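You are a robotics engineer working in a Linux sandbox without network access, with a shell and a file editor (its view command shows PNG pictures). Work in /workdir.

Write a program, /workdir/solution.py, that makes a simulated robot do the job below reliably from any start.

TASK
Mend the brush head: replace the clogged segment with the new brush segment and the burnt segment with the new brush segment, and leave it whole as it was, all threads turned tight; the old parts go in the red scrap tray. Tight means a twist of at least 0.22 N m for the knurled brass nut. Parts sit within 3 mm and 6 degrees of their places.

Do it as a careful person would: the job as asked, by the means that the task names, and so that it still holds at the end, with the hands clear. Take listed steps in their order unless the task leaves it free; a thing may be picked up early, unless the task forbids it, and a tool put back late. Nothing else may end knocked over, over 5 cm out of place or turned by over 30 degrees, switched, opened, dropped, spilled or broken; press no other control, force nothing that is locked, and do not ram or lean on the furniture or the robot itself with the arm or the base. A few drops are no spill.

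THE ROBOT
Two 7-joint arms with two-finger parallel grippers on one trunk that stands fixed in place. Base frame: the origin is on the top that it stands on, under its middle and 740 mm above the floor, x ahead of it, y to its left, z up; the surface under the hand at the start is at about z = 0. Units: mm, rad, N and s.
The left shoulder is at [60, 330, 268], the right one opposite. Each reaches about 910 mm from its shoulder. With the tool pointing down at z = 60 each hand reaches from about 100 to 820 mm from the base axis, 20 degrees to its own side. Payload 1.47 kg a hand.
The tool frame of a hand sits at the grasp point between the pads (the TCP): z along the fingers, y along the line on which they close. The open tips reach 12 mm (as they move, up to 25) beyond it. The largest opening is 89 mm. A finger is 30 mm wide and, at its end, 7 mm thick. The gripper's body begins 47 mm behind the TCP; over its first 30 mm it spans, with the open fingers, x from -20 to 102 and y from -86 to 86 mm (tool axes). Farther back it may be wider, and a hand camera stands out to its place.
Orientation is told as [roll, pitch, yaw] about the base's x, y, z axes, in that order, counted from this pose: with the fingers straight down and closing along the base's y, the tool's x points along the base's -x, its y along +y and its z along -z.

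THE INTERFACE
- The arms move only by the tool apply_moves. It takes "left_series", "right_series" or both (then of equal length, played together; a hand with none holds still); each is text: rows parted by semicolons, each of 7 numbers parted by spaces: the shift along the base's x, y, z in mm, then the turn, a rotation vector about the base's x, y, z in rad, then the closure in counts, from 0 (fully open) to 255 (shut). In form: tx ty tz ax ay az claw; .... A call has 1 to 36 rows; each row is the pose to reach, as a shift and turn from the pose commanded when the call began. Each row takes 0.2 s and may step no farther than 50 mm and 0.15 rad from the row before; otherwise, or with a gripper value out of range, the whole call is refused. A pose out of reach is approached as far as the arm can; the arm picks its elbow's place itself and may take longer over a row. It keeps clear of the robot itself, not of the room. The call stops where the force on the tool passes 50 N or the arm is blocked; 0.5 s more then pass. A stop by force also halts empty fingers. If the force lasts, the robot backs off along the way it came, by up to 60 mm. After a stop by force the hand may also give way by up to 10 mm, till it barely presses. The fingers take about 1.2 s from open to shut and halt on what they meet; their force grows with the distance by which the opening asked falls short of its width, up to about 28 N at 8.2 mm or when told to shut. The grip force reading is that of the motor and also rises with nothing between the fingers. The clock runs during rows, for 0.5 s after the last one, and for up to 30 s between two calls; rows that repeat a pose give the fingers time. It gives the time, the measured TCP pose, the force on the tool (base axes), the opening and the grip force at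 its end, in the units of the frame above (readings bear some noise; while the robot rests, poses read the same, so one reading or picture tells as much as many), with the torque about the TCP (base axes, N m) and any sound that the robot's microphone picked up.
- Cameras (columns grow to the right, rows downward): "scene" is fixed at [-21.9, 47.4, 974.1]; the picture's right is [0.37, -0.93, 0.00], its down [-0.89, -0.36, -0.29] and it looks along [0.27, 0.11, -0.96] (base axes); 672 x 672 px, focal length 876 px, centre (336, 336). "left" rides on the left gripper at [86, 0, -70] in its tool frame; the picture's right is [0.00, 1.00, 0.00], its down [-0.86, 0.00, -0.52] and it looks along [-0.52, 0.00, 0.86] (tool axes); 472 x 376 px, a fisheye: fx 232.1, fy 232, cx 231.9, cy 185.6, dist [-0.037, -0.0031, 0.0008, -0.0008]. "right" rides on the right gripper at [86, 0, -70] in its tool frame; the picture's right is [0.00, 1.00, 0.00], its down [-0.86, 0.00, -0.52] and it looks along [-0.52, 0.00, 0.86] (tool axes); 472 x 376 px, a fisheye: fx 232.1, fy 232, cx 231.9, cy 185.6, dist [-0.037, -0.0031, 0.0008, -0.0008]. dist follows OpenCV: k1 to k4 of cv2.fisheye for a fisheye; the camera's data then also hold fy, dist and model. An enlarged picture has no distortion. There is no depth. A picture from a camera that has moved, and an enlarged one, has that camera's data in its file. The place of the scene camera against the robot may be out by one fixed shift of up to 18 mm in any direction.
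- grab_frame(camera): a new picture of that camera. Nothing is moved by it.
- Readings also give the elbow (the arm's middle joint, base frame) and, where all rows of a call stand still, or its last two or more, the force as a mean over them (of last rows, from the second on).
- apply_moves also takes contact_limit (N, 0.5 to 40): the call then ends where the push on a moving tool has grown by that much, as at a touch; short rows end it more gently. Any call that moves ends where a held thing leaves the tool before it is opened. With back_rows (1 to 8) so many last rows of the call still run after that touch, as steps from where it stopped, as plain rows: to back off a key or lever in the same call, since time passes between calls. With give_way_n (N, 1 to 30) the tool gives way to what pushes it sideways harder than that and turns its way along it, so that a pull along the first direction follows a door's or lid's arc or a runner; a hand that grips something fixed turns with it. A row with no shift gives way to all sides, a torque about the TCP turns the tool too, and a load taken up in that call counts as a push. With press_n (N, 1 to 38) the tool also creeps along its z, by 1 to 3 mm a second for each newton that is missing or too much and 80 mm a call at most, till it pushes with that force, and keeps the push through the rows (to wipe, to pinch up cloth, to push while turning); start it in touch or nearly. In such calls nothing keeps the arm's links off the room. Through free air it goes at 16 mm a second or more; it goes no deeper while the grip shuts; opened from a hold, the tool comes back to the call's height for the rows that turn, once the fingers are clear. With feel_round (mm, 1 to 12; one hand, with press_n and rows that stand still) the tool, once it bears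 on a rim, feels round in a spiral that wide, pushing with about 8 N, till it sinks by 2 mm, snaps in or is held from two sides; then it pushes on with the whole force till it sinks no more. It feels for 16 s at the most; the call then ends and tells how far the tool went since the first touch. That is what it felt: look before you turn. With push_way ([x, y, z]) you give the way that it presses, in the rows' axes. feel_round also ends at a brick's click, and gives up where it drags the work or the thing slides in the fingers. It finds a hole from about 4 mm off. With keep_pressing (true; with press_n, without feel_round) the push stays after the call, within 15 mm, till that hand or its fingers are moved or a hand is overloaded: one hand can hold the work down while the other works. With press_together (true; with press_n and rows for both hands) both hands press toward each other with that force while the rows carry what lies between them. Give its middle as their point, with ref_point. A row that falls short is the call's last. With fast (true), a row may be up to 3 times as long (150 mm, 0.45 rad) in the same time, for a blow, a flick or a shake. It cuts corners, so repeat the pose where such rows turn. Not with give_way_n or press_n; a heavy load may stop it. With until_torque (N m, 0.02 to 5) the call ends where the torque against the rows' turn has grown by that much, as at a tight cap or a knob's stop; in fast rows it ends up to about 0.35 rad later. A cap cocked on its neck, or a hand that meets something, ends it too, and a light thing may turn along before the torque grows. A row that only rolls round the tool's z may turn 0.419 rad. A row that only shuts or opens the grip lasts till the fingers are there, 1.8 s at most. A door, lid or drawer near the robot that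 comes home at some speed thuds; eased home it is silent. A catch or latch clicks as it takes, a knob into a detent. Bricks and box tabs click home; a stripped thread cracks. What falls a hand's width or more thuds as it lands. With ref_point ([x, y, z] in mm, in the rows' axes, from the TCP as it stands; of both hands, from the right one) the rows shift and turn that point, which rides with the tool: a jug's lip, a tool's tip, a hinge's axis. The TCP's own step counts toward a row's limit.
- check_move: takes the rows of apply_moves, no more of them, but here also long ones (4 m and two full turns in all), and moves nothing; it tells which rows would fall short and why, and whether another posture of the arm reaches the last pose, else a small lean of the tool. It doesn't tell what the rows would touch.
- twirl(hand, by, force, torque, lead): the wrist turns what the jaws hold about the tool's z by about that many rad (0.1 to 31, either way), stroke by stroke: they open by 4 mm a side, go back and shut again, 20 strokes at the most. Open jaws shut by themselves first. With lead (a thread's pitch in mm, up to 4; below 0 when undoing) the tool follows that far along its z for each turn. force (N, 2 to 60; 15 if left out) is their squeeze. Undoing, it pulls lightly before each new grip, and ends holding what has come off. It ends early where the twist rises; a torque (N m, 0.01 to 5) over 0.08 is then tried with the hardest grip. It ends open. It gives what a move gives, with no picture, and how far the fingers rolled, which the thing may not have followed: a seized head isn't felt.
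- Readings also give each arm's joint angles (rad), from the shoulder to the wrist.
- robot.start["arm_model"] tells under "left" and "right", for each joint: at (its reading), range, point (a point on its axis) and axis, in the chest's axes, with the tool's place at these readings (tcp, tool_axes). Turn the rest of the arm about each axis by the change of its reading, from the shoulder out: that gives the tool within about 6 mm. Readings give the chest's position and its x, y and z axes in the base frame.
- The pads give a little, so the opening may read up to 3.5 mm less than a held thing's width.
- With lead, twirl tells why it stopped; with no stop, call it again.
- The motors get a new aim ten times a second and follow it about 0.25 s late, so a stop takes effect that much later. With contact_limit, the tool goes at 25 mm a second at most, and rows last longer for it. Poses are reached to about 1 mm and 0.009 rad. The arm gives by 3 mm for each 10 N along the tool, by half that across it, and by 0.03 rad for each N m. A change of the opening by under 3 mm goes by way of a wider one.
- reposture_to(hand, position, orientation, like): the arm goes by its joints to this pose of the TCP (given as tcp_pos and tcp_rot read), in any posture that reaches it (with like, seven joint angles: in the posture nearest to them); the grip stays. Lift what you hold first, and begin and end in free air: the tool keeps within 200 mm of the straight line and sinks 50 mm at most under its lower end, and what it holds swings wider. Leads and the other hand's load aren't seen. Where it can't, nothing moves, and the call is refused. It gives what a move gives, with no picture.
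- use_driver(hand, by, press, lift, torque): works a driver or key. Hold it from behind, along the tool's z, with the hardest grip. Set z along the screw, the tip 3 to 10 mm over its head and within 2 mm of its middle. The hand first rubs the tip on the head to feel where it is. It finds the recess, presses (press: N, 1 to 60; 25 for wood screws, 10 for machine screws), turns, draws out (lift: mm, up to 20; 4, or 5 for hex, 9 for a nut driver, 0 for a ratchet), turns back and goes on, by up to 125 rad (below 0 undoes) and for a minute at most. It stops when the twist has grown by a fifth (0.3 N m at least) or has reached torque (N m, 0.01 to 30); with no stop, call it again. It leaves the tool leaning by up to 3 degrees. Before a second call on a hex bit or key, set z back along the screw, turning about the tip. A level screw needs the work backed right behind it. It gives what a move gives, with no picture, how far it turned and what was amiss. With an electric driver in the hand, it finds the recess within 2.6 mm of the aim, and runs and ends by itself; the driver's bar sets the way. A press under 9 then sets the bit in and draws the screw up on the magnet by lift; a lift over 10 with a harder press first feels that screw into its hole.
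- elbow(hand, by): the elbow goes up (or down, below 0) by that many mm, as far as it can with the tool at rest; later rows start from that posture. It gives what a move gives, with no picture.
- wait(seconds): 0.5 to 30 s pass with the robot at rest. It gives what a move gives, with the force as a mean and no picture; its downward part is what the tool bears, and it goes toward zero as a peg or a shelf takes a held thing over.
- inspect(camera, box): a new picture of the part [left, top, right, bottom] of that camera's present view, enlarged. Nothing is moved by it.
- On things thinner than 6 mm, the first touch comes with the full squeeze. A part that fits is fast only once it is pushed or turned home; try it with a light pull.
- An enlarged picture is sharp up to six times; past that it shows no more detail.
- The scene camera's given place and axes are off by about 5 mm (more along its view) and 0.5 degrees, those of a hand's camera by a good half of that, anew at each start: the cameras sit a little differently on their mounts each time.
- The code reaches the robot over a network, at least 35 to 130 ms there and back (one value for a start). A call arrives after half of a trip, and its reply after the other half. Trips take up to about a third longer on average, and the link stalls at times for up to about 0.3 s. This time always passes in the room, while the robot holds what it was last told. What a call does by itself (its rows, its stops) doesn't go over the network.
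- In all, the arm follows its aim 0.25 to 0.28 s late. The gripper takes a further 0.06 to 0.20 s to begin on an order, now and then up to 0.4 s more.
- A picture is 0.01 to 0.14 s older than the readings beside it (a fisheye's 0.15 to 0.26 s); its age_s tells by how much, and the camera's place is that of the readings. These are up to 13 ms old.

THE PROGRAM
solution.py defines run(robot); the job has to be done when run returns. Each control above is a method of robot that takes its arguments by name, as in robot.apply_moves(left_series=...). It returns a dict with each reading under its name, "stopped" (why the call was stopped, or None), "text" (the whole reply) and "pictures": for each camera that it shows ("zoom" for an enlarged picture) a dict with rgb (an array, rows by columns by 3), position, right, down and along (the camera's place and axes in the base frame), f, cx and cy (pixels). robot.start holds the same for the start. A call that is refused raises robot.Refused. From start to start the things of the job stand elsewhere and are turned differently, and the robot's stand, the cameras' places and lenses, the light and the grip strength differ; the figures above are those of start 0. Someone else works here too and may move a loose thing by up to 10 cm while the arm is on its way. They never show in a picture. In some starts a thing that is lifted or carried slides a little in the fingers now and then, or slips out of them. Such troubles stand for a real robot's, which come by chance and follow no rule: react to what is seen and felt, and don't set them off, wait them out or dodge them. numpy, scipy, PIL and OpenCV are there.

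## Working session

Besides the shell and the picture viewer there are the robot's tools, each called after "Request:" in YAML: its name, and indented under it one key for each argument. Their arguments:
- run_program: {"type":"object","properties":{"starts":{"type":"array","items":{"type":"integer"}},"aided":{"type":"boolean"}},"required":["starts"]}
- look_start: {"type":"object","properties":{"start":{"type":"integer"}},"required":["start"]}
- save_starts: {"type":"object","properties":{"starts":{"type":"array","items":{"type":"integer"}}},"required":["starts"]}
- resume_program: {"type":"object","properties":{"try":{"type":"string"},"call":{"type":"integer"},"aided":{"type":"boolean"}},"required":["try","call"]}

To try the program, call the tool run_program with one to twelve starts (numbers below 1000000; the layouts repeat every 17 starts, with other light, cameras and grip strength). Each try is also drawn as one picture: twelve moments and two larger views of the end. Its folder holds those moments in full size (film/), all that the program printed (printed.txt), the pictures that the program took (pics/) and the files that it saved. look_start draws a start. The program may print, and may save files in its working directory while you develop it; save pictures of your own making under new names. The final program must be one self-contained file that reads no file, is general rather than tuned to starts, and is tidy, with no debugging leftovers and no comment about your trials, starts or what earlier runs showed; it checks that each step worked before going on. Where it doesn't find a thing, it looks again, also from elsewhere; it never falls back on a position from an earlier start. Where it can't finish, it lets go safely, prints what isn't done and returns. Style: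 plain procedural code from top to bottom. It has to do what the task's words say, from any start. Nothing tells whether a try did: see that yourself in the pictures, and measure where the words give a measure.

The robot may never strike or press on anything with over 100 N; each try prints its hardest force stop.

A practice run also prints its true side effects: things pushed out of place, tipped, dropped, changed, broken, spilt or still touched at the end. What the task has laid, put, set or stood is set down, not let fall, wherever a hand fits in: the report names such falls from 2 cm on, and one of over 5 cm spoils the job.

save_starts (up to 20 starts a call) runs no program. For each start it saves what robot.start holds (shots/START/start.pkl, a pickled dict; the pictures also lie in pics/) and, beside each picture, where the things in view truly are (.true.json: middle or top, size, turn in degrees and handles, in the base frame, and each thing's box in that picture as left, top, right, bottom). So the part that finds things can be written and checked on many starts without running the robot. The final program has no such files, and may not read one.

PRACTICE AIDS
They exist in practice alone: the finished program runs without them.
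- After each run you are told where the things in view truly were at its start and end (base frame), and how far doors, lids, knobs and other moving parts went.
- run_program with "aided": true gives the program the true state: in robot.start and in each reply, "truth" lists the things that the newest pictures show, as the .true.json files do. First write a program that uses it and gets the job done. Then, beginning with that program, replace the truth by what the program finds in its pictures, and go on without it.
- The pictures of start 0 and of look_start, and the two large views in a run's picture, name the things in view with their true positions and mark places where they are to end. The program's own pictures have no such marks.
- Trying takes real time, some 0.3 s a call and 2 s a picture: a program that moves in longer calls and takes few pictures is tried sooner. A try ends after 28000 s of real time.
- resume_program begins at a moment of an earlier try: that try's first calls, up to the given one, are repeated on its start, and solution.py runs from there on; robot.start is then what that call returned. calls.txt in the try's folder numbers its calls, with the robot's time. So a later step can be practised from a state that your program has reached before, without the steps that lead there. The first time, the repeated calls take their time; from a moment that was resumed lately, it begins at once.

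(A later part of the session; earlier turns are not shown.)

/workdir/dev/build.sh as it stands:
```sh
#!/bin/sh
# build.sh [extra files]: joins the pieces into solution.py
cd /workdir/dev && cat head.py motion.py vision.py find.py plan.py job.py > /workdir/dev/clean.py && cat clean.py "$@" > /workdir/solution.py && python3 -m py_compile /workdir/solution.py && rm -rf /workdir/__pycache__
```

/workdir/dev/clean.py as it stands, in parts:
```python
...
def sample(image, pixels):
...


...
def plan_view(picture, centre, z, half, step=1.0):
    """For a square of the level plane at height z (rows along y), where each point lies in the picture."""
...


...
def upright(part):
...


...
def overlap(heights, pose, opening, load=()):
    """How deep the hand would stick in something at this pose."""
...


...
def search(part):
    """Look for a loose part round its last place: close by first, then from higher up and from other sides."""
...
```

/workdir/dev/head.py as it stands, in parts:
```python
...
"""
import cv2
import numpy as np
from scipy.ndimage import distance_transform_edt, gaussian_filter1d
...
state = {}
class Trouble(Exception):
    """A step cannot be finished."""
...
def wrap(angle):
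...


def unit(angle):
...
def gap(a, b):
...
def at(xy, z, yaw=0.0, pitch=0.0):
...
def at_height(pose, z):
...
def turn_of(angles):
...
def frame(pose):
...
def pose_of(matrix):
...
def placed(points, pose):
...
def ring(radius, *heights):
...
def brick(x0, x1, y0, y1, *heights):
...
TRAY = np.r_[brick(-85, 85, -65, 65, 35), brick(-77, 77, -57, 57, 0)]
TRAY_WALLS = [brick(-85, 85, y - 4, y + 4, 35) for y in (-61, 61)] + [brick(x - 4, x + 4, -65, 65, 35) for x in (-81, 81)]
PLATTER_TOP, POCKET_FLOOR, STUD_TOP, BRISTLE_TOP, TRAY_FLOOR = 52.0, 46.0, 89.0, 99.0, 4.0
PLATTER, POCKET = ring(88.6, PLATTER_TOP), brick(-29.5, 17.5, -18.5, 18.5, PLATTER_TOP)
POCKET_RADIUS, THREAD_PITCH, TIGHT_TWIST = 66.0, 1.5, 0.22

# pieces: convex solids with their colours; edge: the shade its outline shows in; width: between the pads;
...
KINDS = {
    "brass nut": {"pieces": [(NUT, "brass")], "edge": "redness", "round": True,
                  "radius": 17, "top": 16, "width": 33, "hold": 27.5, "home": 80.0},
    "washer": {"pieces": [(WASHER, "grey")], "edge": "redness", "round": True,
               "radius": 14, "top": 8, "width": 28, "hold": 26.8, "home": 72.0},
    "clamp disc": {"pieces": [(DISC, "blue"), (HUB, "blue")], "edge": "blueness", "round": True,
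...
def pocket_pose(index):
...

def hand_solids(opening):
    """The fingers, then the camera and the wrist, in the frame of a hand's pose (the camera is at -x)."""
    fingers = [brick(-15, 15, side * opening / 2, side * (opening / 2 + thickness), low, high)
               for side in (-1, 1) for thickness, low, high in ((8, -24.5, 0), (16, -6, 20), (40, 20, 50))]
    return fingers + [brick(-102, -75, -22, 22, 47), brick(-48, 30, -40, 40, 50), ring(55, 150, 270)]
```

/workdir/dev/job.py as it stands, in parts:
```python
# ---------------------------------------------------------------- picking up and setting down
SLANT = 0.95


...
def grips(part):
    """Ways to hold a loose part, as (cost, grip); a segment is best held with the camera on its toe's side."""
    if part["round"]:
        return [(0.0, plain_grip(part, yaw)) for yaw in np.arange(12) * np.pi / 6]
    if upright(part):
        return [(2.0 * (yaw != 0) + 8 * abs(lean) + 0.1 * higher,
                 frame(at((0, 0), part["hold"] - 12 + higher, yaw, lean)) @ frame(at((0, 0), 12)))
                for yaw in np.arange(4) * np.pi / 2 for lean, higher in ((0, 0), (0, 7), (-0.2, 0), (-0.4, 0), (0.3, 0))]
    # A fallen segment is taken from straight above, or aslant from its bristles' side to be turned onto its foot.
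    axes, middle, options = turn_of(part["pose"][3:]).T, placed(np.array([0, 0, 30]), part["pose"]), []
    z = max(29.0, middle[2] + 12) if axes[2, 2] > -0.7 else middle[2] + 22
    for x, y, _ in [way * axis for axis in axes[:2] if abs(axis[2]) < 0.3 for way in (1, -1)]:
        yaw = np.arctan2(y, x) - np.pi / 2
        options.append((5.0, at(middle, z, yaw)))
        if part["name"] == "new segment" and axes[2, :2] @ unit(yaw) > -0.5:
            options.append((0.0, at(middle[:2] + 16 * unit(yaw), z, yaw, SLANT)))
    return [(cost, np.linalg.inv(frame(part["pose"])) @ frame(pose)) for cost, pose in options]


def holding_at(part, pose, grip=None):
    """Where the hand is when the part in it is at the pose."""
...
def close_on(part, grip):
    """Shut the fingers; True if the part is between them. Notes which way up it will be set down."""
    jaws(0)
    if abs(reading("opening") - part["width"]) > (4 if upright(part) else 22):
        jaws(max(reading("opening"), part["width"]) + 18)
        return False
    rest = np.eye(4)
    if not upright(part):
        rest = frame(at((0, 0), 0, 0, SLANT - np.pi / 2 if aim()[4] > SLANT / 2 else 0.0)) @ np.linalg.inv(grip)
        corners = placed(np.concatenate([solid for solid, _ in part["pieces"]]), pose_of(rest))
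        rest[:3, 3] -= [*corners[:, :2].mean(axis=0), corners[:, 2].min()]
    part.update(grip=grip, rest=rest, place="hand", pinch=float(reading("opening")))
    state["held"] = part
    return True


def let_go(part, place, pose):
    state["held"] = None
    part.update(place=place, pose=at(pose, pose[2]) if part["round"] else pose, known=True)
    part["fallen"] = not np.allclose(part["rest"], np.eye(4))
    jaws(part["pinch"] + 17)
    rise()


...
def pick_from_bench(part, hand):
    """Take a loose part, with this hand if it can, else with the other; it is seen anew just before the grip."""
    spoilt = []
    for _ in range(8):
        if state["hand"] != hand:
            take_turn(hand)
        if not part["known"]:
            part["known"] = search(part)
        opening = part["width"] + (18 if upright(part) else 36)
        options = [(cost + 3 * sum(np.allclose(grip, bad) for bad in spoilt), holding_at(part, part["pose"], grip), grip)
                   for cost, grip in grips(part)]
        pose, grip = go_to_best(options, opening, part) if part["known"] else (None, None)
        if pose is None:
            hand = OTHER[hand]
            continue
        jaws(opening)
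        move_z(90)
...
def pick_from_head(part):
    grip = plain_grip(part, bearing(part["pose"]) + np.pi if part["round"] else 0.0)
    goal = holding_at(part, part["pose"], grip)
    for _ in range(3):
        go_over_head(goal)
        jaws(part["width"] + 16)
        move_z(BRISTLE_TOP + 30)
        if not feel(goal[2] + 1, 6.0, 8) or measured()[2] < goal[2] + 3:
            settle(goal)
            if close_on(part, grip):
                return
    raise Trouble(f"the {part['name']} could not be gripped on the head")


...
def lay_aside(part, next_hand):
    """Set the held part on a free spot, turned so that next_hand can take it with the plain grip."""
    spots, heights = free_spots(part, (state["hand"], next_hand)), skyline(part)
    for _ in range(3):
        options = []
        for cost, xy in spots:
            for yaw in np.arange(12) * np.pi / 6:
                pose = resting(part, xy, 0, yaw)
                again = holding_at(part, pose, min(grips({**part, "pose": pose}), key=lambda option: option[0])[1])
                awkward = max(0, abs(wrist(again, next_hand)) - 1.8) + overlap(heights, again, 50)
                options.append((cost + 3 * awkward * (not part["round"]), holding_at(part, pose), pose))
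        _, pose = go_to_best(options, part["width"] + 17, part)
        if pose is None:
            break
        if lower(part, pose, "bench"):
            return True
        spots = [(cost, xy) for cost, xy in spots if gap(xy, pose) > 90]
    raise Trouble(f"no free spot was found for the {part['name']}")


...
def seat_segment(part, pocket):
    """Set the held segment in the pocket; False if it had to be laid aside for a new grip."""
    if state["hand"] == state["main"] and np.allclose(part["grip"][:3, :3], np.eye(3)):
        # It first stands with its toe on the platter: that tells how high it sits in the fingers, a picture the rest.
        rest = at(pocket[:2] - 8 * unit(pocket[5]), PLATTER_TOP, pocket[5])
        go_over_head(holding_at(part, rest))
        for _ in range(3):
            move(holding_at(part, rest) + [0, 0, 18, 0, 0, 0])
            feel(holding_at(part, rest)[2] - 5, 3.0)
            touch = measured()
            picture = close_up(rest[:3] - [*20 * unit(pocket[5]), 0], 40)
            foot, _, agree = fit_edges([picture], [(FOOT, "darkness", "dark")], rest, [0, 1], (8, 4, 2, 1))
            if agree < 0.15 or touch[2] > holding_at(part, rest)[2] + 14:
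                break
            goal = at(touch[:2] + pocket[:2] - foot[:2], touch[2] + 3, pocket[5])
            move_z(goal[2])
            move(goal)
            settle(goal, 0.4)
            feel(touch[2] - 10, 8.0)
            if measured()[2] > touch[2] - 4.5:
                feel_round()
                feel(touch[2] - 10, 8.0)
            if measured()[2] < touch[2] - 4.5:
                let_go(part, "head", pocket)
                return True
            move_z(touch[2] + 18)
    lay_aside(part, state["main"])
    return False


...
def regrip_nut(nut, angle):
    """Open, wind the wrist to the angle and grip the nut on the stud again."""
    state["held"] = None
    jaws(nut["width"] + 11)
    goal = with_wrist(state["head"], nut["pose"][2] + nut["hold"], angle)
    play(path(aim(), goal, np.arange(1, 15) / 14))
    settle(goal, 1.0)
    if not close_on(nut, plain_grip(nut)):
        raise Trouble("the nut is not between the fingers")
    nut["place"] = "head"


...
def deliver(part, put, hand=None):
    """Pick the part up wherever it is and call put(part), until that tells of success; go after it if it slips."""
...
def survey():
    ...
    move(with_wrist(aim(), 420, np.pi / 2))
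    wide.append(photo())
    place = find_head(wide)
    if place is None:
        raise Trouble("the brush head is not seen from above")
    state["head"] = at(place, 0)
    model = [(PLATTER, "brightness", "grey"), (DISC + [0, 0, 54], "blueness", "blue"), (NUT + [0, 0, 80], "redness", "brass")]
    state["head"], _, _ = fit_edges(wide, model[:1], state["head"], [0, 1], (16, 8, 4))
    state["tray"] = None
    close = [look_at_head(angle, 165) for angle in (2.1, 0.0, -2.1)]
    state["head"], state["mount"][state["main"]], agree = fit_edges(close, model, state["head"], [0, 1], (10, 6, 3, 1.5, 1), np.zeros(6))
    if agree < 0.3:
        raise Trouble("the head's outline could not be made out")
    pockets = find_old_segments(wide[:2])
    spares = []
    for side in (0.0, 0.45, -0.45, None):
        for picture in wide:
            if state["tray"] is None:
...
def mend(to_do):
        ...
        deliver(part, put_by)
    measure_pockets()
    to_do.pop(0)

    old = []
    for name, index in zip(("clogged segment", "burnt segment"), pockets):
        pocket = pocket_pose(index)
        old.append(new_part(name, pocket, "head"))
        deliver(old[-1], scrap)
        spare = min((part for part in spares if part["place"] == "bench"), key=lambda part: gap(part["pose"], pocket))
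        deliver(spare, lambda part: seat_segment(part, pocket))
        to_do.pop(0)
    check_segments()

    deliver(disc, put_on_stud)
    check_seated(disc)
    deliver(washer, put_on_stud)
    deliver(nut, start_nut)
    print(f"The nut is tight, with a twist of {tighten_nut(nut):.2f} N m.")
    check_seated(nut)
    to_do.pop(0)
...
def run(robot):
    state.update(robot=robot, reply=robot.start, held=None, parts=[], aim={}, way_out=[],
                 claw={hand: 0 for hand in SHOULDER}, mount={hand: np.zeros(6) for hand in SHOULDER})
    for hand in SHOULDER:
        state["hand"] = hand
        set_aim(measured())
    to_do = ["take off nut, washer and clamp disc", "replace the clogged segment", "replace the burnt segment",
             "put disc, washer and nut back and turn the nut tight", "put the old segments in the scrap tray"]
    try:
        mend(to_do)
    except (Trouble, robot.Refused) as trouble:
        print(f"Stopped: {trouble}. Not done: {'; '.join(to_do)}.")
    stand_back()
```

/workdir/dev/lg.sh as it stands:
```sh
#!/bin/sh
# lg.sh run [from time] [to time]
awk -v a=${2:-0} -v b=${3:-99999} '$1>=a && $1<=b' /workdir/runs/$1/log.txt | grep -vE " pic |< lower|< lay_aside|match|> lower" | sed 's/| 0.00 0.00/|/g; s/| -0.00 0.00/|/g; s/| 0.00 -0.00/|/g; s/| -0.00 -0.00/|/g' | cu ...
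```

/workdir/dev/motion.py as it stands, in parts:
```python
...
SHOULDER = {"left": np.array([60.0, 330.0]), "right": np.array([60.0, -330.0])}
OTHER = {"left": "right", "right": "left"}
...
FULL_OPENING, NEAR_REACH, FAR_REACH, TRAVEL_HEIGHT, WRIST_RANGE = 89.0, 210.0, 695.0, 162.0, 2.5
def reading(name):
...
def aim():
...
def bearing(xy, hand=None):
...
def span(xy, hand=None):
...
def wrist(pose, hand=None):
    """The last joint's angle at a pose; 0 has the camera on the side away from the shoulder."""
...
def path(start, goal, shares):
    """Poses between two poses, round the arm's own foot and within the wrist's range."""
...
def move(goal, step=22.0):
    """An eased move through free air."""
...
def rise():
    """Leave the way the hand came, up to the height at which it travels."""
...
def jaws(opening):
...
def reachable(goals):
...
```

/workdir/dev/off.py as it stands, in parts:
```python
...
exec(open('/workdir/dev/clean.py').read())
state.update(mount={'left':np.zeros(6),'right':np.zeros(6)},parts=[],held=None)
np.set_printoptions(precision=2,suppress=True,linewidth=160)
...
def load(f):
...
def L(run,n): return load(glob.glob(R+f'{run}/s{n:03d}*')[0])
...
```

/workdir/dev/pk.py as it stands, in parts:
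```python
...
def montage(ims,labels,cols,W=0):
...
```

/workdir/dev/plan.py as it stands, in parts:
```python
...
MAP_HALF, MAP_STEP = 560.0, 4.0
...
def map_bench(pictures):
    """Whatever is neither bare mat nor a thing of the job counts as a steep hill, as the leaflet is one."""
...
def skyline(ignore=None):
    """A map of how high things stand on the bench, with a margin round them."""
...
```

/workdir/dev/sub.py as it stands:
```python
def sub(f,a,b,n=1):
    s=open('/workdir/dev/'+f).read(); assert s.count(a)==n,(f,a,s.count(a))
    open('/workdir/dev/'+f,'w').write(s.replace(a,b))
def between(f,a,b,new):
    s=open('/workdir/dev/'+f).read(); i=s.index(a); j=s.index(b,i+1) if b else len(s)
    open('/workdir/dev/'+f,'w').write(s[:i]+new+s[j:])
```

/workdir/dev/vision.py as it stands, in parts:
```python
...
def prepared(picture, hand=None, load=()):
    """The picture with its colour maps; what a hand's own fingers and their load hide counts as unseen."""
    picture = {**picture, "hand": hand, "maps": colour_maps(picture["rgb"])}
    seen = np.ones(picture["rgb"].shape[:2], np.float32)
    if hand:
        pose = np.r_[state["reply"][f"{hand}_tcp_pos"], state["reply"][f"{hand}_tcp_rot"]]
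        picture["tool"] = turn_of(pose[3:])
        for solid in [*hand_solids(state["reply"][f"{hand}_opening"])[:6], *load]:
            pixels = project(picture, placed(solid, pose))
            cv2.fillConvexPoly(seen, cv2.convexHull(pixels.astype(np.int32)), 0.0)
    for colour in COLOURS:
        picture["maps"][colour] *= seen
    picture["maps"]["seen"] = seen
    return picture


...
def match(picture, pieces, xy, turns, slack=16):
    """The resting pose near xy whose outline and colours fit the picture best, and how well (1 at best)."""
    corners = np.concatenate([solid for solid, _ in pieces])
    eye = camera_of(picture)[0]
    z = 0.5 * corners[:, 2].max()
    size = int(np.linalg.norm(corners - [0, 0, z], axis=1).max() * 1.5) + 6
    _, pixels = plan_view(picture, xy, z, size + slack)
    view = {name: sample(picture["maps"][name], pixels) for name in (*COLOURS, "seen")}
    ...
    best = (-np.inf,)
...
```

```bash
cd /workdir/dev && cat > t.py <<'E'
exec(open('/workdir/dev/off.py').read())
ims=[]
for run in ('019_start0','019_start15','019_start7','019_start12'):
    fs=sorted(glob.glob(R+run+'/*search.pkl')); d=pickle.load(open(fs[-1],'rb'))
    wide=[L(run,1),L(run,2)]; state.update(head=d['head'],tray=d['tray'],parts=[q for q in pickle.load(open(glob.glob(R+run+'/s006*')[0],'rb'))['parts'] if 'new' in q['name']],hand='right',mount=d['mount']); map_bench(wide)
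    print([(q['name'],q['pose'][:2]) for q in state['parts']])
    H=skyline(); im=cv2.applyColorMap(np.clip(H*1.6,0,255).astype(np.uint8),cv2.COLORMAP_JET)[...,::-1]; im[H<1]=0
    ims.append(cv2.resize(im.transpose(1,0,2)[::-1,::-1].copy(),None,fx=1.5,fy=1.5,interpolation=cv2.INTER_NEAREST))
    if run.endswith('t0'):
        for p in wide: ims.append(cv2.resize(sample(p['rgb'],plan_view(p,state['head'],0,MAP_HALF,MAP_STEP)[1]).transpose(1,0,2)[::-1,::-1].copy(),None,fx=1.5,fy=1.5))
montage(ims,['']*6,3).save('/workdir/pics/a.png')
E
python3 t.py; W=200 ./lg.sh 019_start0 0 45
```

```text
[('new segment', array([144.42, 241.87])), ('new segment', array([303.87, 119.88]))]
[('new segment', array([120.29, 205.54])), ('new segment', array([148.26, 122.24]))]
[('new segment', array([499.2 ,  61.77])), ('new segment', array([211.28, -65.09]))]
[('new segment', array([ 220.05, -112.1 ])), ('new segment', array([ 417.23, -277.77]))]
    0 find_head [262.5, 250.5]
    0 > survey
    0  > take_turn right
   24  find_head [263.6, 249.3]
   24  fit_edges brightness [263.6 249.3 0.0 | 0.00] -> [264.7 250.3 0.0 | 0.00] agree 0.42 
   42  fit_edges brightness [264.7 250.3 0.0 | 0.00] -> [264.7 250.3 0.0 | 0.00] agree 0.55 (0.35, -1.80, -3.27, -0.00, -0.00, 0.00)
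   42  find_old_segments (4, 2) [264.7 250.3 0.0 | 0.51]
   42  find_tray [281.6 408.5 0.0 | 1.26] TRUE-err [-1.4, -4.5] z18.0 dyaw 179.0
   42 < survey ((4, 2), (new segment, new segment))
   42 > undo_nut brass nut
```

View /workdir/pics/a.png

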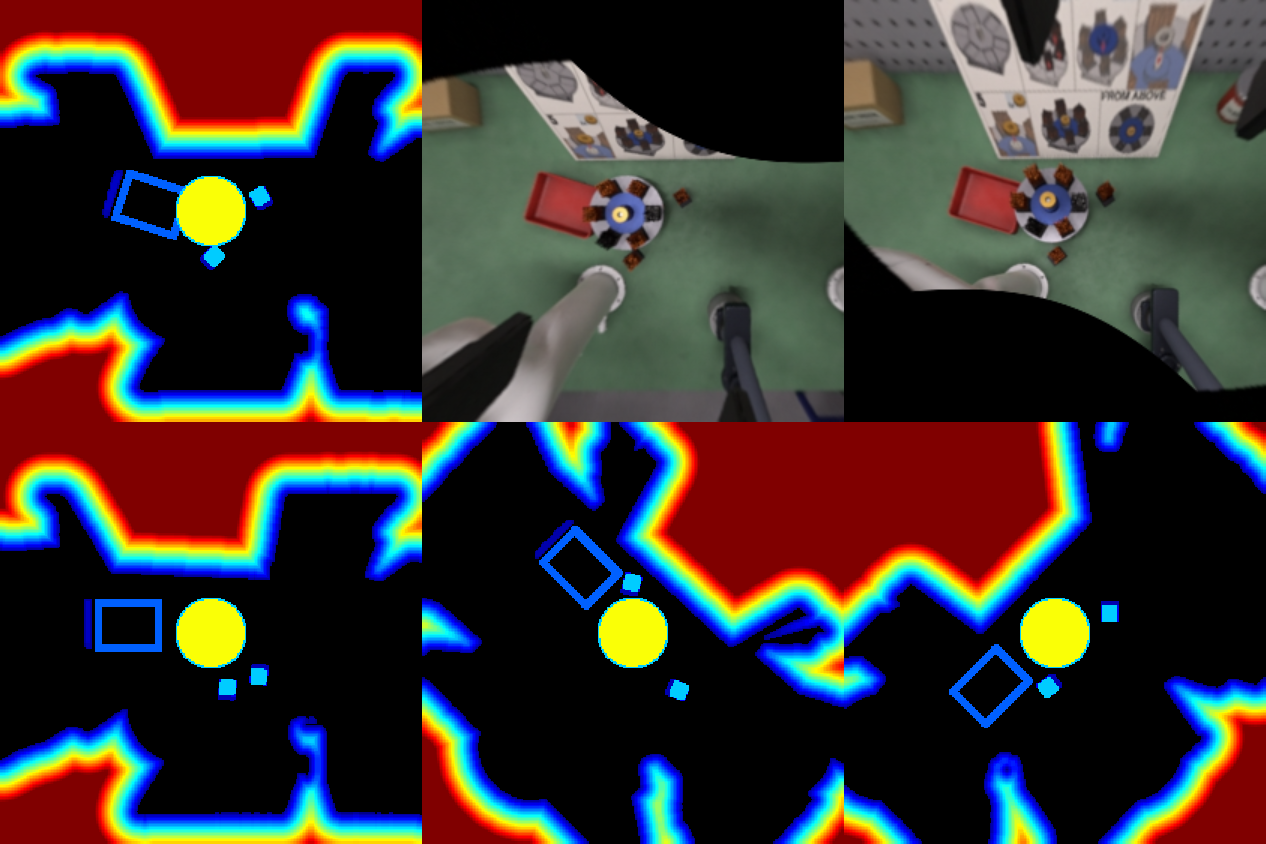

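```bash
cd /workdir/dev && cat > plan.py <<'E'
# ---------------------------------------------------------------- room to work in
MAP_HALF, MAP_STEP = 560.0, 4.0


def cells(points):
    return (points[..., :2] - state["map_centre"] + MAP_HALF) / MAP_STEP


def map_bench(pictures):
    """Note for each place how far it is from the edge of the bare mat; the things of the job count as mat."""
    state["map_centre"] = state["head"][:2].copy()
    mat = np.max([sample(picture["maps"]["mat"], plan_view(picture, state["head"], 0, MAP_HALF, MAP_STEP)[1])
                  for picture in pictures], axis=0)
    shapes = [placed(ring(125, 0), state["head"]), placed(brick(-108, 108, -88, 88, 0), state["tray"])]
    shapes += [placed(ring(140, 0), at(shoulder, 0)) for shoulder in SHOULDER.values()]
    shapes += [placed(ring(48, 0), part["pose"]) for part in state["parts"] if part["place"] == "bench"]
    for shape in shapes:
        cv2.fillConvexPoly(mat, cv2.convexHull(np.round(cells(shape)).astype(np.int32)), 1.0)
    bare = cv2.medianBlur(mat, 3) > 0.4
    state["margin"] = MAP_STEP * (distance_transform_edt(bare) - distance_transform_edt(~bare))


def obstacles(ignore=None):
    """What stands on the bench, as upright prisms: (middle and yaw, radius or half length and width, top)."""
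    things = [(state["head"], [PLATTER_RADIUS], PLATTER_TOP), (state["head"], [20], BRISTLE_TOP)]
    things += [(pocket_pose(index), [17, 17], BRISTLE_TOP) for index in range(6) if index not in state["empty"]]
    for x, y, size in ((81, 0, [4, 65]), (-81, 0, [4, 65]), (0, 61, [85, 4]), (0, -61, [85, 4])):
        things.append((pose_of(frame(state["tray"]) @ frame(at((x, y), 0))), size, TRAY_TOP))
    for part in state["parts"]:
        if part is not ignore and part["place"] in ("bench", "tray"):
            top = placed(corners_of(part), part["pose"])[:, 2].max()
            if part["round"] or not upright(part):
                things.append((placed_middle(part), [part["radius"]], top))
            else:
                things.append((part["pose"], [17, 17], top))
                things.append((at(part["pose"][:2] - 6 * unit(part["pose"][5]), 0, part["pose"][5]), [22, 17], top - 44))
    return things


def room(points, things):
    """Each point's distance from the nearest thing. What is not mat counts as a steep hill, as the leaflet is one."""
    x, y = np.clip(np.round(cells(points)).astype(int), 0, len(state["margin"]) - 1).T
    distance = 0.8 * (state["margin"][y, x] + points[:, 2] / 1.4)
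    for middle, size, top in things:
        offset = points[:, :2] - middle[:2]
        if len(size) == 1:
            side = np.linalg.norm(offset, axis=1) - size[0]
        else:
            side = np.max(np.abs(offset @ turn_of([0, 0, middle[5]])[:2, :2]) - size, axis=1)
        distance = np.minimum(distance, np.maximum(side, points[:, 2] - top))
    return distance


def clearance(pose, opening, things):
    return room(placed(hand_points(opening), pose), things).min()


def low_approaches(pose, opening, things, part):
    """Beside the other arm the wrist only fits low down, so the hand comes to a part aslant from farther out."""
    other, low, routes = OTHER[state["hand"]], at_height(pose, pose[2] + 60), []
    if part and part["place"] != "hand" and span(pose, other) < 230:
        points = np.r_[placed(hand_points(opening), pose), placed(corners_of(part), part["pose"])] - pose[:3]
        for turn in (0, -0.6, 0.6, -1.2, 1.2):
            stage = np.r_[pose[:2] + 110 * unit(bearing(pose, other) + turn), TRAVEL_HEIGHT, pose[3:]]
            if all(room(points + between[:3], things).min() > 4 for between in np.linspace(stage, low, 12)):
                routes.append([stage, low])
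    return routes[:2]


def go_over(pose, low_routes=()):
    """Go to the spot over the pose, straight or by way of the head, if the arm can go on to the pose from there."""
    hover = at_height(pose, max(pose[2], TRAVEL_HEIGHT))
    middle = [np.r_[state["head"][:2], max(aim()[2], hover[2]), end[3:]] for end in (aim(), hover)]
    for route in ([hover], [*middle, hover], *low_routes):
        if reachable([*route, pose]):
            for waypoint in route:
                move(waypoint)
            state["way_out"] = [] if route[-1] is hover else route
            return True
    return False


def go_to_best(options, opening, part=None):
    """Of the options (cost, pose, what for), go over the cheapest that has room and is in reach; returns it."""
    things, ranked = obstacles(part), []
    for cost, pose, purpose in options:
        free, turn = clearance(pose, opening, things), abs(wrist(pose))
        if free > -3 and NEAR_REACH < span(pose) < FAR_REACH:
            cost += 6 * np.exp(-free / 2.5) + 1.5 * (turn > WRIST_RANGE) + 0.05 * (turn + abs(wrist(pose) - wrist(aim())))
            ranked.append((cost, pose, purpose))
    rise()
    for _ in range(min(len(ranked), 24)):
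        _, pose, purpose = min(ranked, key=lambda option: option[0])
        if go_over(pose, low_approaches(pose, opening, things, part)):
            return pose, purpose
        # What is much like a pose out of reach is tried later.
        ranked = [(cost + 1.5 * (gap(other, pose) < 40 and np.abs(wrap(other[3:] - pose[3:])).max() < 0.1), other, what)
                  for cost, other, what in ranked if other is not pose]
    return None, None


def go_over_head(pose):
    rise()
    if not go_over(pose):
        raise Trouble("the hand cannot reach its place on the head")


def go_to_view(xy, z, turn=0.0):
    """Bring the camera to where it looks down on xy; `turn` asks for a view from another side."""
    options = [(back / 100 + abs(wrap(yaw - aim()[5] - turn)), at(xy[:2] - back * unit(yaw), z, yaw), None)
               for back in (0, 70, 140) for yaw in aim()[5] + np.arange(8) * np.pi / 4]
    return go_to_best(options, FULL_OPENING)[0] is not None


def free_spots(part, hands):
    """Bare places on the mat for the part, in easy reach of these hands, near the head; as (cost, place)."""
    ticks = np.arange(-400, 401, 8.0)
    grid = np.dstack(np.meshgrid(ticks, ticks)).reshape(-1, 2) + state["head"][:2]
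    free = room(np.c_[grid, np.zeros(len(grid))], [*obstacles(part), (state["tray"], [85, 65], TRAY_TOP)])
    score = 1000 - np.linalg.norm(grid - state["head"][:2], axis=1)
    score -= 6 * np.maximum(0, part["radius"] + 48 - free) + 1000 * (free < part["radius"] + 14)
    for hand, shoulder in SHOULDER.items():
        reach = np.linalg.norm(grid - shoulder, axis=1)
        score -= 3 * (np.maximum(0, 280 - reach) + (hand in hands) * np.maximum(0, reach - 600))
    spots = []
    while score.max() > 0 and len(spots) < 8:
        spots.append((-score.max() / 100, grid[score.argmax()]))
        score[np.linalg.norm(grid - spots[-1][1], axis=1) < 50] = 0
    return spots


E
python3 - <<'E'
from sub import *
sub('head.py','''TRAY_WALLS = [brick(-85, 85, y - 4, y + 4, 35) for y in (-61, 61)] + [brick(x - 4, x + 4, -65, 65, 35) for x in (-81, 81)]
PLATTER_TOP, POCKET_FLOOR, STUD_TOP, BRISTLE_TOP, TRAY_FLOOR = 52.0, 46.0, 89.0, 99.0, 4.0
PLATTER, POCKET = ring(88.6, PLATTER_TOP), brick(-29.5, 17.5, -18.5, 18.5, PLATTER_TOP)
POCKET_RADIUS, THREAD_PITCH, TIGHT_TWIST = 66.0, 1.5, 0.22
''','''PLATTER_TOP, POCKET_FLOOR, STUD_TOP, BRISTLE_TOP, TRAY_FLOOR, TRAY_TOP = 52.0, 46.0, 89.0, 99.0, 4.0, 35.0
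PLATTER_RADIUS, POCKET_RADIUS, THREAD_PITCH, TIGHT_TWIST = 88.6, 66.0, 1.5, 0.22
PLATTER, POCKET = ring(PLATTER_RADIUS, PLATTER_TOP), brick(-29.5, 17.5, -18.5, 18.5, PLATTER_TOP)
''')
between('head.py','def hand_solids(',None,'''def corners_of(part):
    return np.concatenate([solid for solid, _ in part["pieces"]])


def placed_middle(part):
    return placed(corners_of(part), part["pose"]).mean(axis=0)


def finger_solids(opening):
    """What the fingers and their links may hide, in the frame of a hand's pose."""
    return [brick(-15, 15, side * opening / 2, side * (opening / 2 + thickness), low, high)
            for side in (-1, 1) for thickness, low, high in ((8, -24.5, 0), (16, -6, 20), (40, 20, 50))]


@lru_cache
def hand_points(opening):
    """Points on the fingers, under the camera (at -x) and round the wrist, in the frame of a hand's pose."""
    fingers = [[x, side * (opening / 2 + out), z - 24.5] for x in np.linspace(-15, 15, 4) for side in (-1, 1)
               for z in np.linspace(0, 56, 9) for out in (0, 7 + 0.48 * z)]
    camera = [[x, y, 47] for x in np.linspace(-102, 20, 9) for y in np.linspace(-22, 22, 4)]
    return np.r_[fingers, camera, ring(44, 50)[::3], ring(55, 150, 270)[::4]]


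''')
sub('head.py','import cv2\n','from functools import lru_cache\n\nimport cv2\n')
sub('vision.py','[*hand_solids(state["reply"][f"{hand}_opening"])[:6], *load]','[*finger_solids(state["reply"][f"{hand}_opening"]), *load]')
sub('job.py','''        return [(2.0 * (yaw != 0) + 8 * abs(lean) + 0.1 * higher,
                 frame(at((0, 0), part["hold"] - 12 + higher, yaw, lean)) @ frame(at((0, 0), 12)))
                for yaw in np.arange(4) * np.pi / 2 for lean, higher in ((0, 0), (0, 7), (-0.2, 0), (-0.4, 0), (0.3, 0))]
''','''        return [(2.0 * any((yaw, lean, shift)) + 4 * abs(lean) + 0.06 * abs(shift) + 0.05 * higher,
                 frame(at(shift * unit(yaw), part["hold"] - 12 + higher, yaw, lean)) @ frame(at((0, 0), 12)))
                for yaw in np.arange(4) * np.pi / 2 for lean in (0, -0.2, -0.4, 0.3) for higher in (0, 7)
                for shift in (0, -9, 9, -17, 17)]
''')
sub('job.py','''np.allclose(part["grip"][:3, :3], np.eye(3)):''','''np.allclose(part["grip"][:2], np.eye(4)[:2]):''')
sub('job.py','''        corners = placed(np.concatenate([solid for solid, _ in part["pieces"]]), pose_of(rest))
''','''        corners = placed(corners_of(part), pose_of(rest))
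''')
sub('job.py','SLANT = 0.95\n','SLANT, PLAY = 0.95, 13\n')
sub('job.py','jaws(max(reading("opening"), part["width"]) + 18)','jaws(max(reading("opening"), part["width"]) + PLAY)')
sub('job.py','jaws(part["pinch"] + 17)','jaws(part["pinch"] + PLAY)')
sub('job.py','(18 if upright(part) else 36)','(PLAY if upright(part) else 2 * PLAY)')
sub('job.py','jaws(part["width"] + 16)','jaws(part["width"] + PLAY)')
sub('job.py','part["width"] + 17','part["width"] + PLAY',3)
sub('job.py','nut["width"] + 11','nut["width"] + PLAY',2)
sub('job.py','spots, heights = free_spots(part, (state["hand"], next_hand)), skyline(part)','spots, things = free_spots(part, (state["hand"], next_hand)), obstacles(part)')
sub('job.py','''                again = holding_at(part, pose, min(grips({**part, "pose": pose}), key=lambda option: option[0])[1])
                awkward = max(0, abs(wrist(again, next_hand)) - 1.8) + overlap(heights, again, 50)
''','''                again = holding_at(part, pose, next_grip)
                awkward = max(0, abs(wrist(again, next_hand)) - 1.8) + max(0, 6 - clearance(again, 50, things))
''')
sub('job.py','''    for _ in range(3):
        options = []
        for cost, xy in spots:''','''    _, next_grip = min(grips({**part, "pose": pose_of(part["rest"])}), key=lambda option: option[0])
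    for _ in range(3):
        options = []
        for cost, xy in spots:''')
sub('job.py','way_out=[],','way_out=[], empty=[],')
sub('job.py','''        deliver(old[-1], scrap)
''','''        deliver(old[-1], scrap)
        state["empty"] = [index]
''')
sub('job.py','''        deliver(spare, lambda part: seat_segment(part, pocket))
''','''        deliver(spare, lambda part: seat_segment(part, pocket))
        state["empty"] = []
''')
sub('job.py','''    state["tray"] = None
    close = [''','''    state["tray"] = None
    close = [''')
sub('vision.py','''    corners = np.concatenate([solid for solid, _ in pieces])
    eye''','''    corners = np.concatenate([solid for solid, _ in pieces])
    eye''')
E
sed -i 's/^state.update(mount=/state.update(empty=[],way_out=[],mount=/' off.py
./build.sh debug.py && cat > t.py <<'E'
exec(open('/workdir/dev/off.py').read())
for run,tp in (('019_start0',(142,244,-51)),('019_start15',(122,199,98)),('019_start7',(495,65,-17)),('019_start12',(223,-116,132))):
    d=pickle.load(open(glob.glob(R+run+'/s006*')[0],'rb'))
    wide=[L(run,1),L(run,2)]; state.update(head=d['head'],tray=d['tray'],parts=[q for q in d['parts'] if 'new' in q['name']],hand='left' if run.endswith('7') else 'right',mount=d['mount']); map_bench(wide)
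    part=min(state['parts'],key=lambda q:gap(q['pose'],np.array(tp))); y=np.radians(tp[2]); part['pose']=at(np.array(tp[:2])+6*unit(y),0,y)
    for empty in ([],[2]) if run.endswith('t0') else ([],):
        state['empty']=empty; T=obstacles(part); t=time.time(); o=[]
        for c,g in grips(part):
            pose=holding_at(part,part['pose'],g); f=clearance(pose,45,T); o.append((c+6*np.exp(-f/2.5),f,pose,pose_of(g)))
        print(run,empty,part['pose'],'%.2fs'%(time.time()-t))
        for c,f,pose,g in sorted(o,key=lambda x:x[0])[:12 if run.endswith('t0') else 4]: print('  %.1f free %.1f'%(c,f),g,'wrist %.1f'%wrist(pose),len(low_approaches(pose,45,T,part)))
    print([ (round(c,1),xy.round()) for c,xy in free_spots(KINDS['clamp disc'],(state['hand'],))[:3]])
E
python3 t.py
```

```text
019_start0 [] [145.78 239.34   0.     0.     0.    -0.89] 0.09s
  3.4 free 5.0 [-0.   -9.   47.    0.    0.    1.57] wrist 2.4 2
  3.4 free 6.8 [ -0.   -17.    47.     0.     0.     1.57] wrist 2.4 2
  3.5 free 9.7 [ -0.   -11.38  46.76   0.    -0.2    1.57] wrist 2.4 2
  3.7 free 5.0 [-0.   -9.   54.    0.    0.    1.57] wrist 2.4 2
  3.8 free 6.8 [ -0.   -17.    54.     0.     0.     1.57] wrist 2.4 2
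  3.8 free 9.7 [ -0.   -11.38  53.76   0.    -0.2    1.57] wrist 2.4 2
  3.8 free 14.3 [ -0.   -19.38  46.76   0.    -0.2    1.57] wrist 2.4 2
  3.9 free 8.9 [ -0.   -12.55  46.46   0.     0.3   -1.57] wrist -0.8 2
  4.2 free 14.3 [ -0.   -19.38  53.76   0.    -0.2    1.57] wrist 2.4 2
  4.2 free 13.5 [ -0.   -20.55  46.46   0.     0.3   -1.57] wrist -0.8 2
  4.3 free 8.9 [ -0.   -12.55  53.46   0.     0.3   -1.57] wrist -0.8 2
  4.4 free 8.3 [ -0.   -13.67  46.05   0.    -0.4    1.57] wrist 2.4 2
019_start0 [2] [145.78 239.34   0.     0.     0.    -0.89] 0.08s
  3.4 free 5.0 [-0.   -9.   47.    0.    0.    1.57] wrist 2.4 2
  3.4 free 5.0 [-0.   -9.   47.    0.    0.   -1.57] wrist -0.8 2
  3.4 free 6.8 [ -0.   -17.    47.     0.     0.     1.57] wrist 2.4 2
  3.4 free 6.8 [ -0.   -17.    47.     0.     0.    -1.57] wrist -0.8 2
  3.5 free 9.7 [ -0.   -11.38  46.76   0.    -0.2    1.57] wrist 2.4 2
  3.7 free 5.0 [-0.   -9.   54.    0.    0.    1.57] wrist 2.4 2
  3.7 free 5.0 [-0.   -9.   54.    0.    0.   -1.57] wrist -0.8 2
  3.8 free 6.8 [ -0.   -17.    54.     0.     0.     1.57] wrist 2.4 2
  3.8 free 6.8 [ -0.   -17.    54.     0.     0.    -1.57] wrist -0.8 2
  3.8 free 9.7 [ -0.   -11.38  53.76   0.    -0.2    1.57] wrist 2.4 2
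  3.8 free 14.3 [ -0.   -19.38  46.76   0.    -0.2    1.57] wrist 2.4 2
  3.9 free 8.9 [ -0.   -12.55  46.46   0.     0.3   -1.57] wrist -0.8 2
[(np.float64(-8.0), array([185.,  66.])), (np.float64(-7.6), array([217.,  18.])), (np.float64(-7.4), array([161.,  18.]))]
019_start15 [] [121.16 204.94   0.     0.     0.     1.71] 0.09s
  0.3 free 7.8 [ 0.  0. 47.  0.  0.  0.] wrist -2.9 2
  0.6 free 7.8 [ 0.  0. 54.  0.  0.  0.] wrist -2.9 2
  2.0 free 12.5 [ 0.    0.   47.    0.    0.   -1.57] wrist 1.8 2
  2.3 free 7.8 [ 0.    0.   47.    0.    0.    3.14] wrist 0.3 2
[(np.float64(-8.1), array([289.,  66.])), (np.float64(-7.7), array([265.,  18.])), (np.float64(-7.5), array([321.,  10.]))]
019_start7 [] [500.74  63.25   0.     0.     0.    -0.3 ] 0.08s
  3.1 free 5.1 [ 0.    0.   54.    0.    0.    1.57] wrist -1.3 0
  3.1 free 5.1 [ 0.    0.   54.    0.    0.   -1.57] wrist 1.8 0
  3.3 free 5.1 [ 0.    9.   47.    0.    0.    1.57] wrist -1.3 0
  3.3 free 5.1 [ 0.    9.   47.    0.    0.   -1.57] wrist 1.8 0
[(np.float64(-8.1), array([341., 243.])), (np.float64(-8.0), array([181.,  83.])), (np.float64(-7.8), array([381., 275.]))]
019_start12 [] [ 218.99 -111.54    0.      0.      0.      2.3 ] 0.12s
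  2.0 free 13.5 [ 0.    0.   47.    0.    0.   -1.57] wrist 2.9 0
  2.3 free 7.9 [ 0.    0.   47.    0.    0.    3.14] wrist 1.4 0
  2.4 free 7.0 [ 0.    0.   47.    0.    0.    1.57] wrist -0.2 0
  2.4 free 14.1 [ 0.    0.   54.    0.    0.   -1.57] wrist 2.9 0
[(np.float64(-7.6), array([ 541., -283.])), (np.float64(-7.4), array([ 365., -395.])), (np.float64(-7.3), array([ 421., -395.]))]
```

```bash
cd /workdir/dev && cat > t.py <<'E'
exec(open('/workdir/dev/off.py').read())
run,tp='019_start0',(142,244,-51)
d=pickle.load(open(glob.glob(R+run+'/s006*')[0],'rb'))
wide=[L(run,1),L(run,2)]; state.update(head=d['head'],tray=d['tray'],parts=[q for q in d['parts'] if 'new' in q['name']],hand='right',mount=d['mount']); map_bench(wide)
part=min(state['parts'],key=lambda q:gap(q['pose'],np.array(tp))); y=np.radians(tp[2]); part['pose']=at(np.array(tp[:2])+6*unit(y),0,y)
for empty in ([],[2]):
  state['empty']=empty; T=obstacles(part)
  for skew in (0,0.25,0.45):
    for lean in (0,-0.2,-0.4):
      row=[]
      for higher in (0,7,14):
        for shift in (0,9,17):
            yaw=np.pi+skew; g=frame(at(shift*unit(yaw),35+higher,yaw,lean))@frame(at((0,0),12)); pose=holding_at(part,part['pose'],g)
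            row.append('%5.1f'%clearance(pose,45+int(16*skew),T))
        row.append('|')
      print(empty,skew,lean,' '.join(row))
E
python3 t.py; python3 - <<'E'
import pickle,glob,sys
sys.path.insert(0,'/workdir/dev')
from pk import montage
fs=[glob.glob('/workdir/runs/019_start7/s015*')[0]]+glob.glob('/workdir/runs/018_start6/s02[12]*')
print(fs)
E
ls /workdir/runs/019_start7/film /workdir/shots/0
```

```text
[] 0 0  -8.5  -5.0  -4.8 |  -7.3  -1.5  -0.7 |  -4.7  -1.4  -0.7 |
[] 0 -0.2 -10.8  -5.4  -5.7 |  -7.3  -5.4  -5.7 |  -4.5  -3.4  -5.7 |
[] 0 -0.4 -13.5  -8.6  -5.4 | -12.0  -6.0  -5.4 |  -6.9  -5.0  -5.4 |
[] 0.25 0  -5.5  -5.0  -5.0 |  -3.9   1.6   2.0 |  -3.6   1.6   9.0 |
[] 0.25 -0.2 -12.7 -12.0 -13.6 | -10.4 -10.4 -13.4 |  -3.9  -6.4  -6.4 |
[] 0.25 -0.4 -14.7 -13.2 -12.0 | -14.7 -13.2 -12.0 | -11.6 -13.2 -12.0 |
[] 0.45 0  -5.0  -5.0  -5.0 |   1.0   2.0   2.0 |   1.7   9.0   9.0 |
[] 0.45 -0.2 -15.3 -11.0 -16.5 | -10.4 -10.8 -13.4 |  -3.8  -6.4  -6.4 |
[] 0.45 -0.4 -13.3 -15.9 -11.6 | -13.3 -15.9 -11.6 | -11.6 -15.9 -11.6 |
[2] 0 0  -8.5  -5.0  -4.8 |  -7.3  -1.5   2.0 |  -4.7  -1.3   4.4 |
[2] 0 -0.2 -10.8  -5.4  -5.7 |  -7.3  -5.4  -5.7 |  -4.5  -3.4  -5.7 |
[2] 0 -0.4 -13.5  -8.6  -5.4 | -12.0  -6.0  -5.4 |  -6.9  -5.0  -5.4 |
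[2] 0.25 0  -5.5  -5.0  -5.0 |  -3.9   2.0   2.0 |  -2.2   4.1   9.0 |
[2] 0.25 -0.2 -12.7 -12.0 -13.6 | -10.4 -10.4 -13.4 |  -3.9  -6.4  -6.4 |
[2] 0.25 -0.4 -14.7 -13.2 -12.0 | -14.7 -13.2 -12.0 | -11.6 -13.2 -12.0 |
[2] 0.45 0  -5.0  -5.0  -5.0 |   1.0   2.0   2.0 |   1.7   9.0   9.0 |
[2] 0.45 -0.2 -15.3 -11.0 -16.5 | -10.4 -10.8 -13.4 |  -3.5  -6.4  -6.4 |
[2] 0.45 -0.4 -13.3 -15.9 -11.6 | -13.3 -15.9 -11.6 | -11.6 -15.9 -11.6 |
['/workdir/runs/019_start7/s015_pick_from_bench.pkl', '/workdir/runs/018_start6/s022_pick_from_bench.pkl', '/workdir/runs/018_start6/s021_pick_from_bench.pkl']
/workdir/runs/019_start7/film:
00_0s.png
01_28s.png
02_66s.png
03_95s.png
04_123s.png
05_157s.png
06_219s.png
07_270s.png
08_344s.png
09_429s.png
10_596s.png
11_661s.png

/workdir/shots/0:
pics
start.pkl
```

```bash
cd /workdir/dev && python3 - <<'E'
from sub import *
between('job.py','''        return [(2.0 * any((yaw, lean, shift))''','''    # A fallen''','''        ways = product(np.arange(4) * np.pi / 2, (0, -0.25, 0.25), (0, -0.25, 0.3), (0, -9, 9, -17, 17), (0, 7, 13))
        return [(2.0 * any((side, skew, lean, shift)) + 3 * abs(skew) + 4 * abs(lean) + 0.06 * abs(shift) + 0.007 * higher ** 2,
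                 frame(at(shift * unit(side + skew), part["hold"] - 12 + higher, side + skew, lean)) @ frame(at((0, 0), 12)))
                for side, skew, lean, shift, higher in ways]
''')
sub('head.py','from functools import lru_cache\n','from functools import lru_cache\nfrom itertools import product\n')
sub('plan.py','''            ranked.append((cost, pose, purpose))
''','''            beside_arm = min(span(point, OTHER[state["hand"]]) for point in placed(HAND_OUTLINE, pose))
            ranked.append((cost + 0.3 * max(0, 52 - beside_arm), pose, purpose))
''')
sub('plan.py','MAP_HALF, MAP_STEP = 560.0, 4.0\n','MAP_HALF, MAP_STEP = 560.0, 4.0\nHAND_OUTLINE = np.array([[0, 86, 47], [0, -86, 47], [-102, 0, 47]])\n')
E
./build.sh debug.py; sed -n '/^def pick_from_bench/,/^def pick_from_head/p' job.py
```

```text
def pick_from_bench(part, hand):
    """Take a loose part, with this hand if it can, else with the other; it is seen anew just before the grip."""
    spoilt = []
    for _ in range(8):
        if state["hand"] != hand:
            take_turn(hand)
        if not part["known"]:
            part["known"] = search(part)
        opening = part["width"] + (PLAY if upright(part) else 2 * PLAY)
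        options = [(cost + 3 * sum(np.allclose(grip, bad) for bad in spoilt), holding_at(part, part["pose"], grip), grip)
                   for cost, grip in grips(part)]
        pose, grip = go_to_best(options, opening, part) if part["known"] else (None, None)
        if pose is None:
            hand = OTHER[hand]
            continue
        jaws(opening)
        move_z(90)
        part["known"] = locate(part, close_up(part["pose"][:3] + [0, 0, part["top"] / 2], 85), 70)
        goal = holding_at(part, part["pose"], grip)
        if not part["known"] or gap(goal, pose) > 10 or np.abs(wrap(goal[3:] - pose[3:])).max() > 0.3:
            continue
        move(at_height(goal, 90))
        if not feel(goal[2] + 1, 5.0, 8) or measured()[2] < goal[2] + 3:
            settle(goal, 0.6)
            if close_on(part, grip):
                return
        spoilt.append(grip)
        part["known"] = False
    raise Trouble(f"the {part['name']} could not be {'picked up' if part['known'] else 'found'}")


def pick_from_head(part):
```

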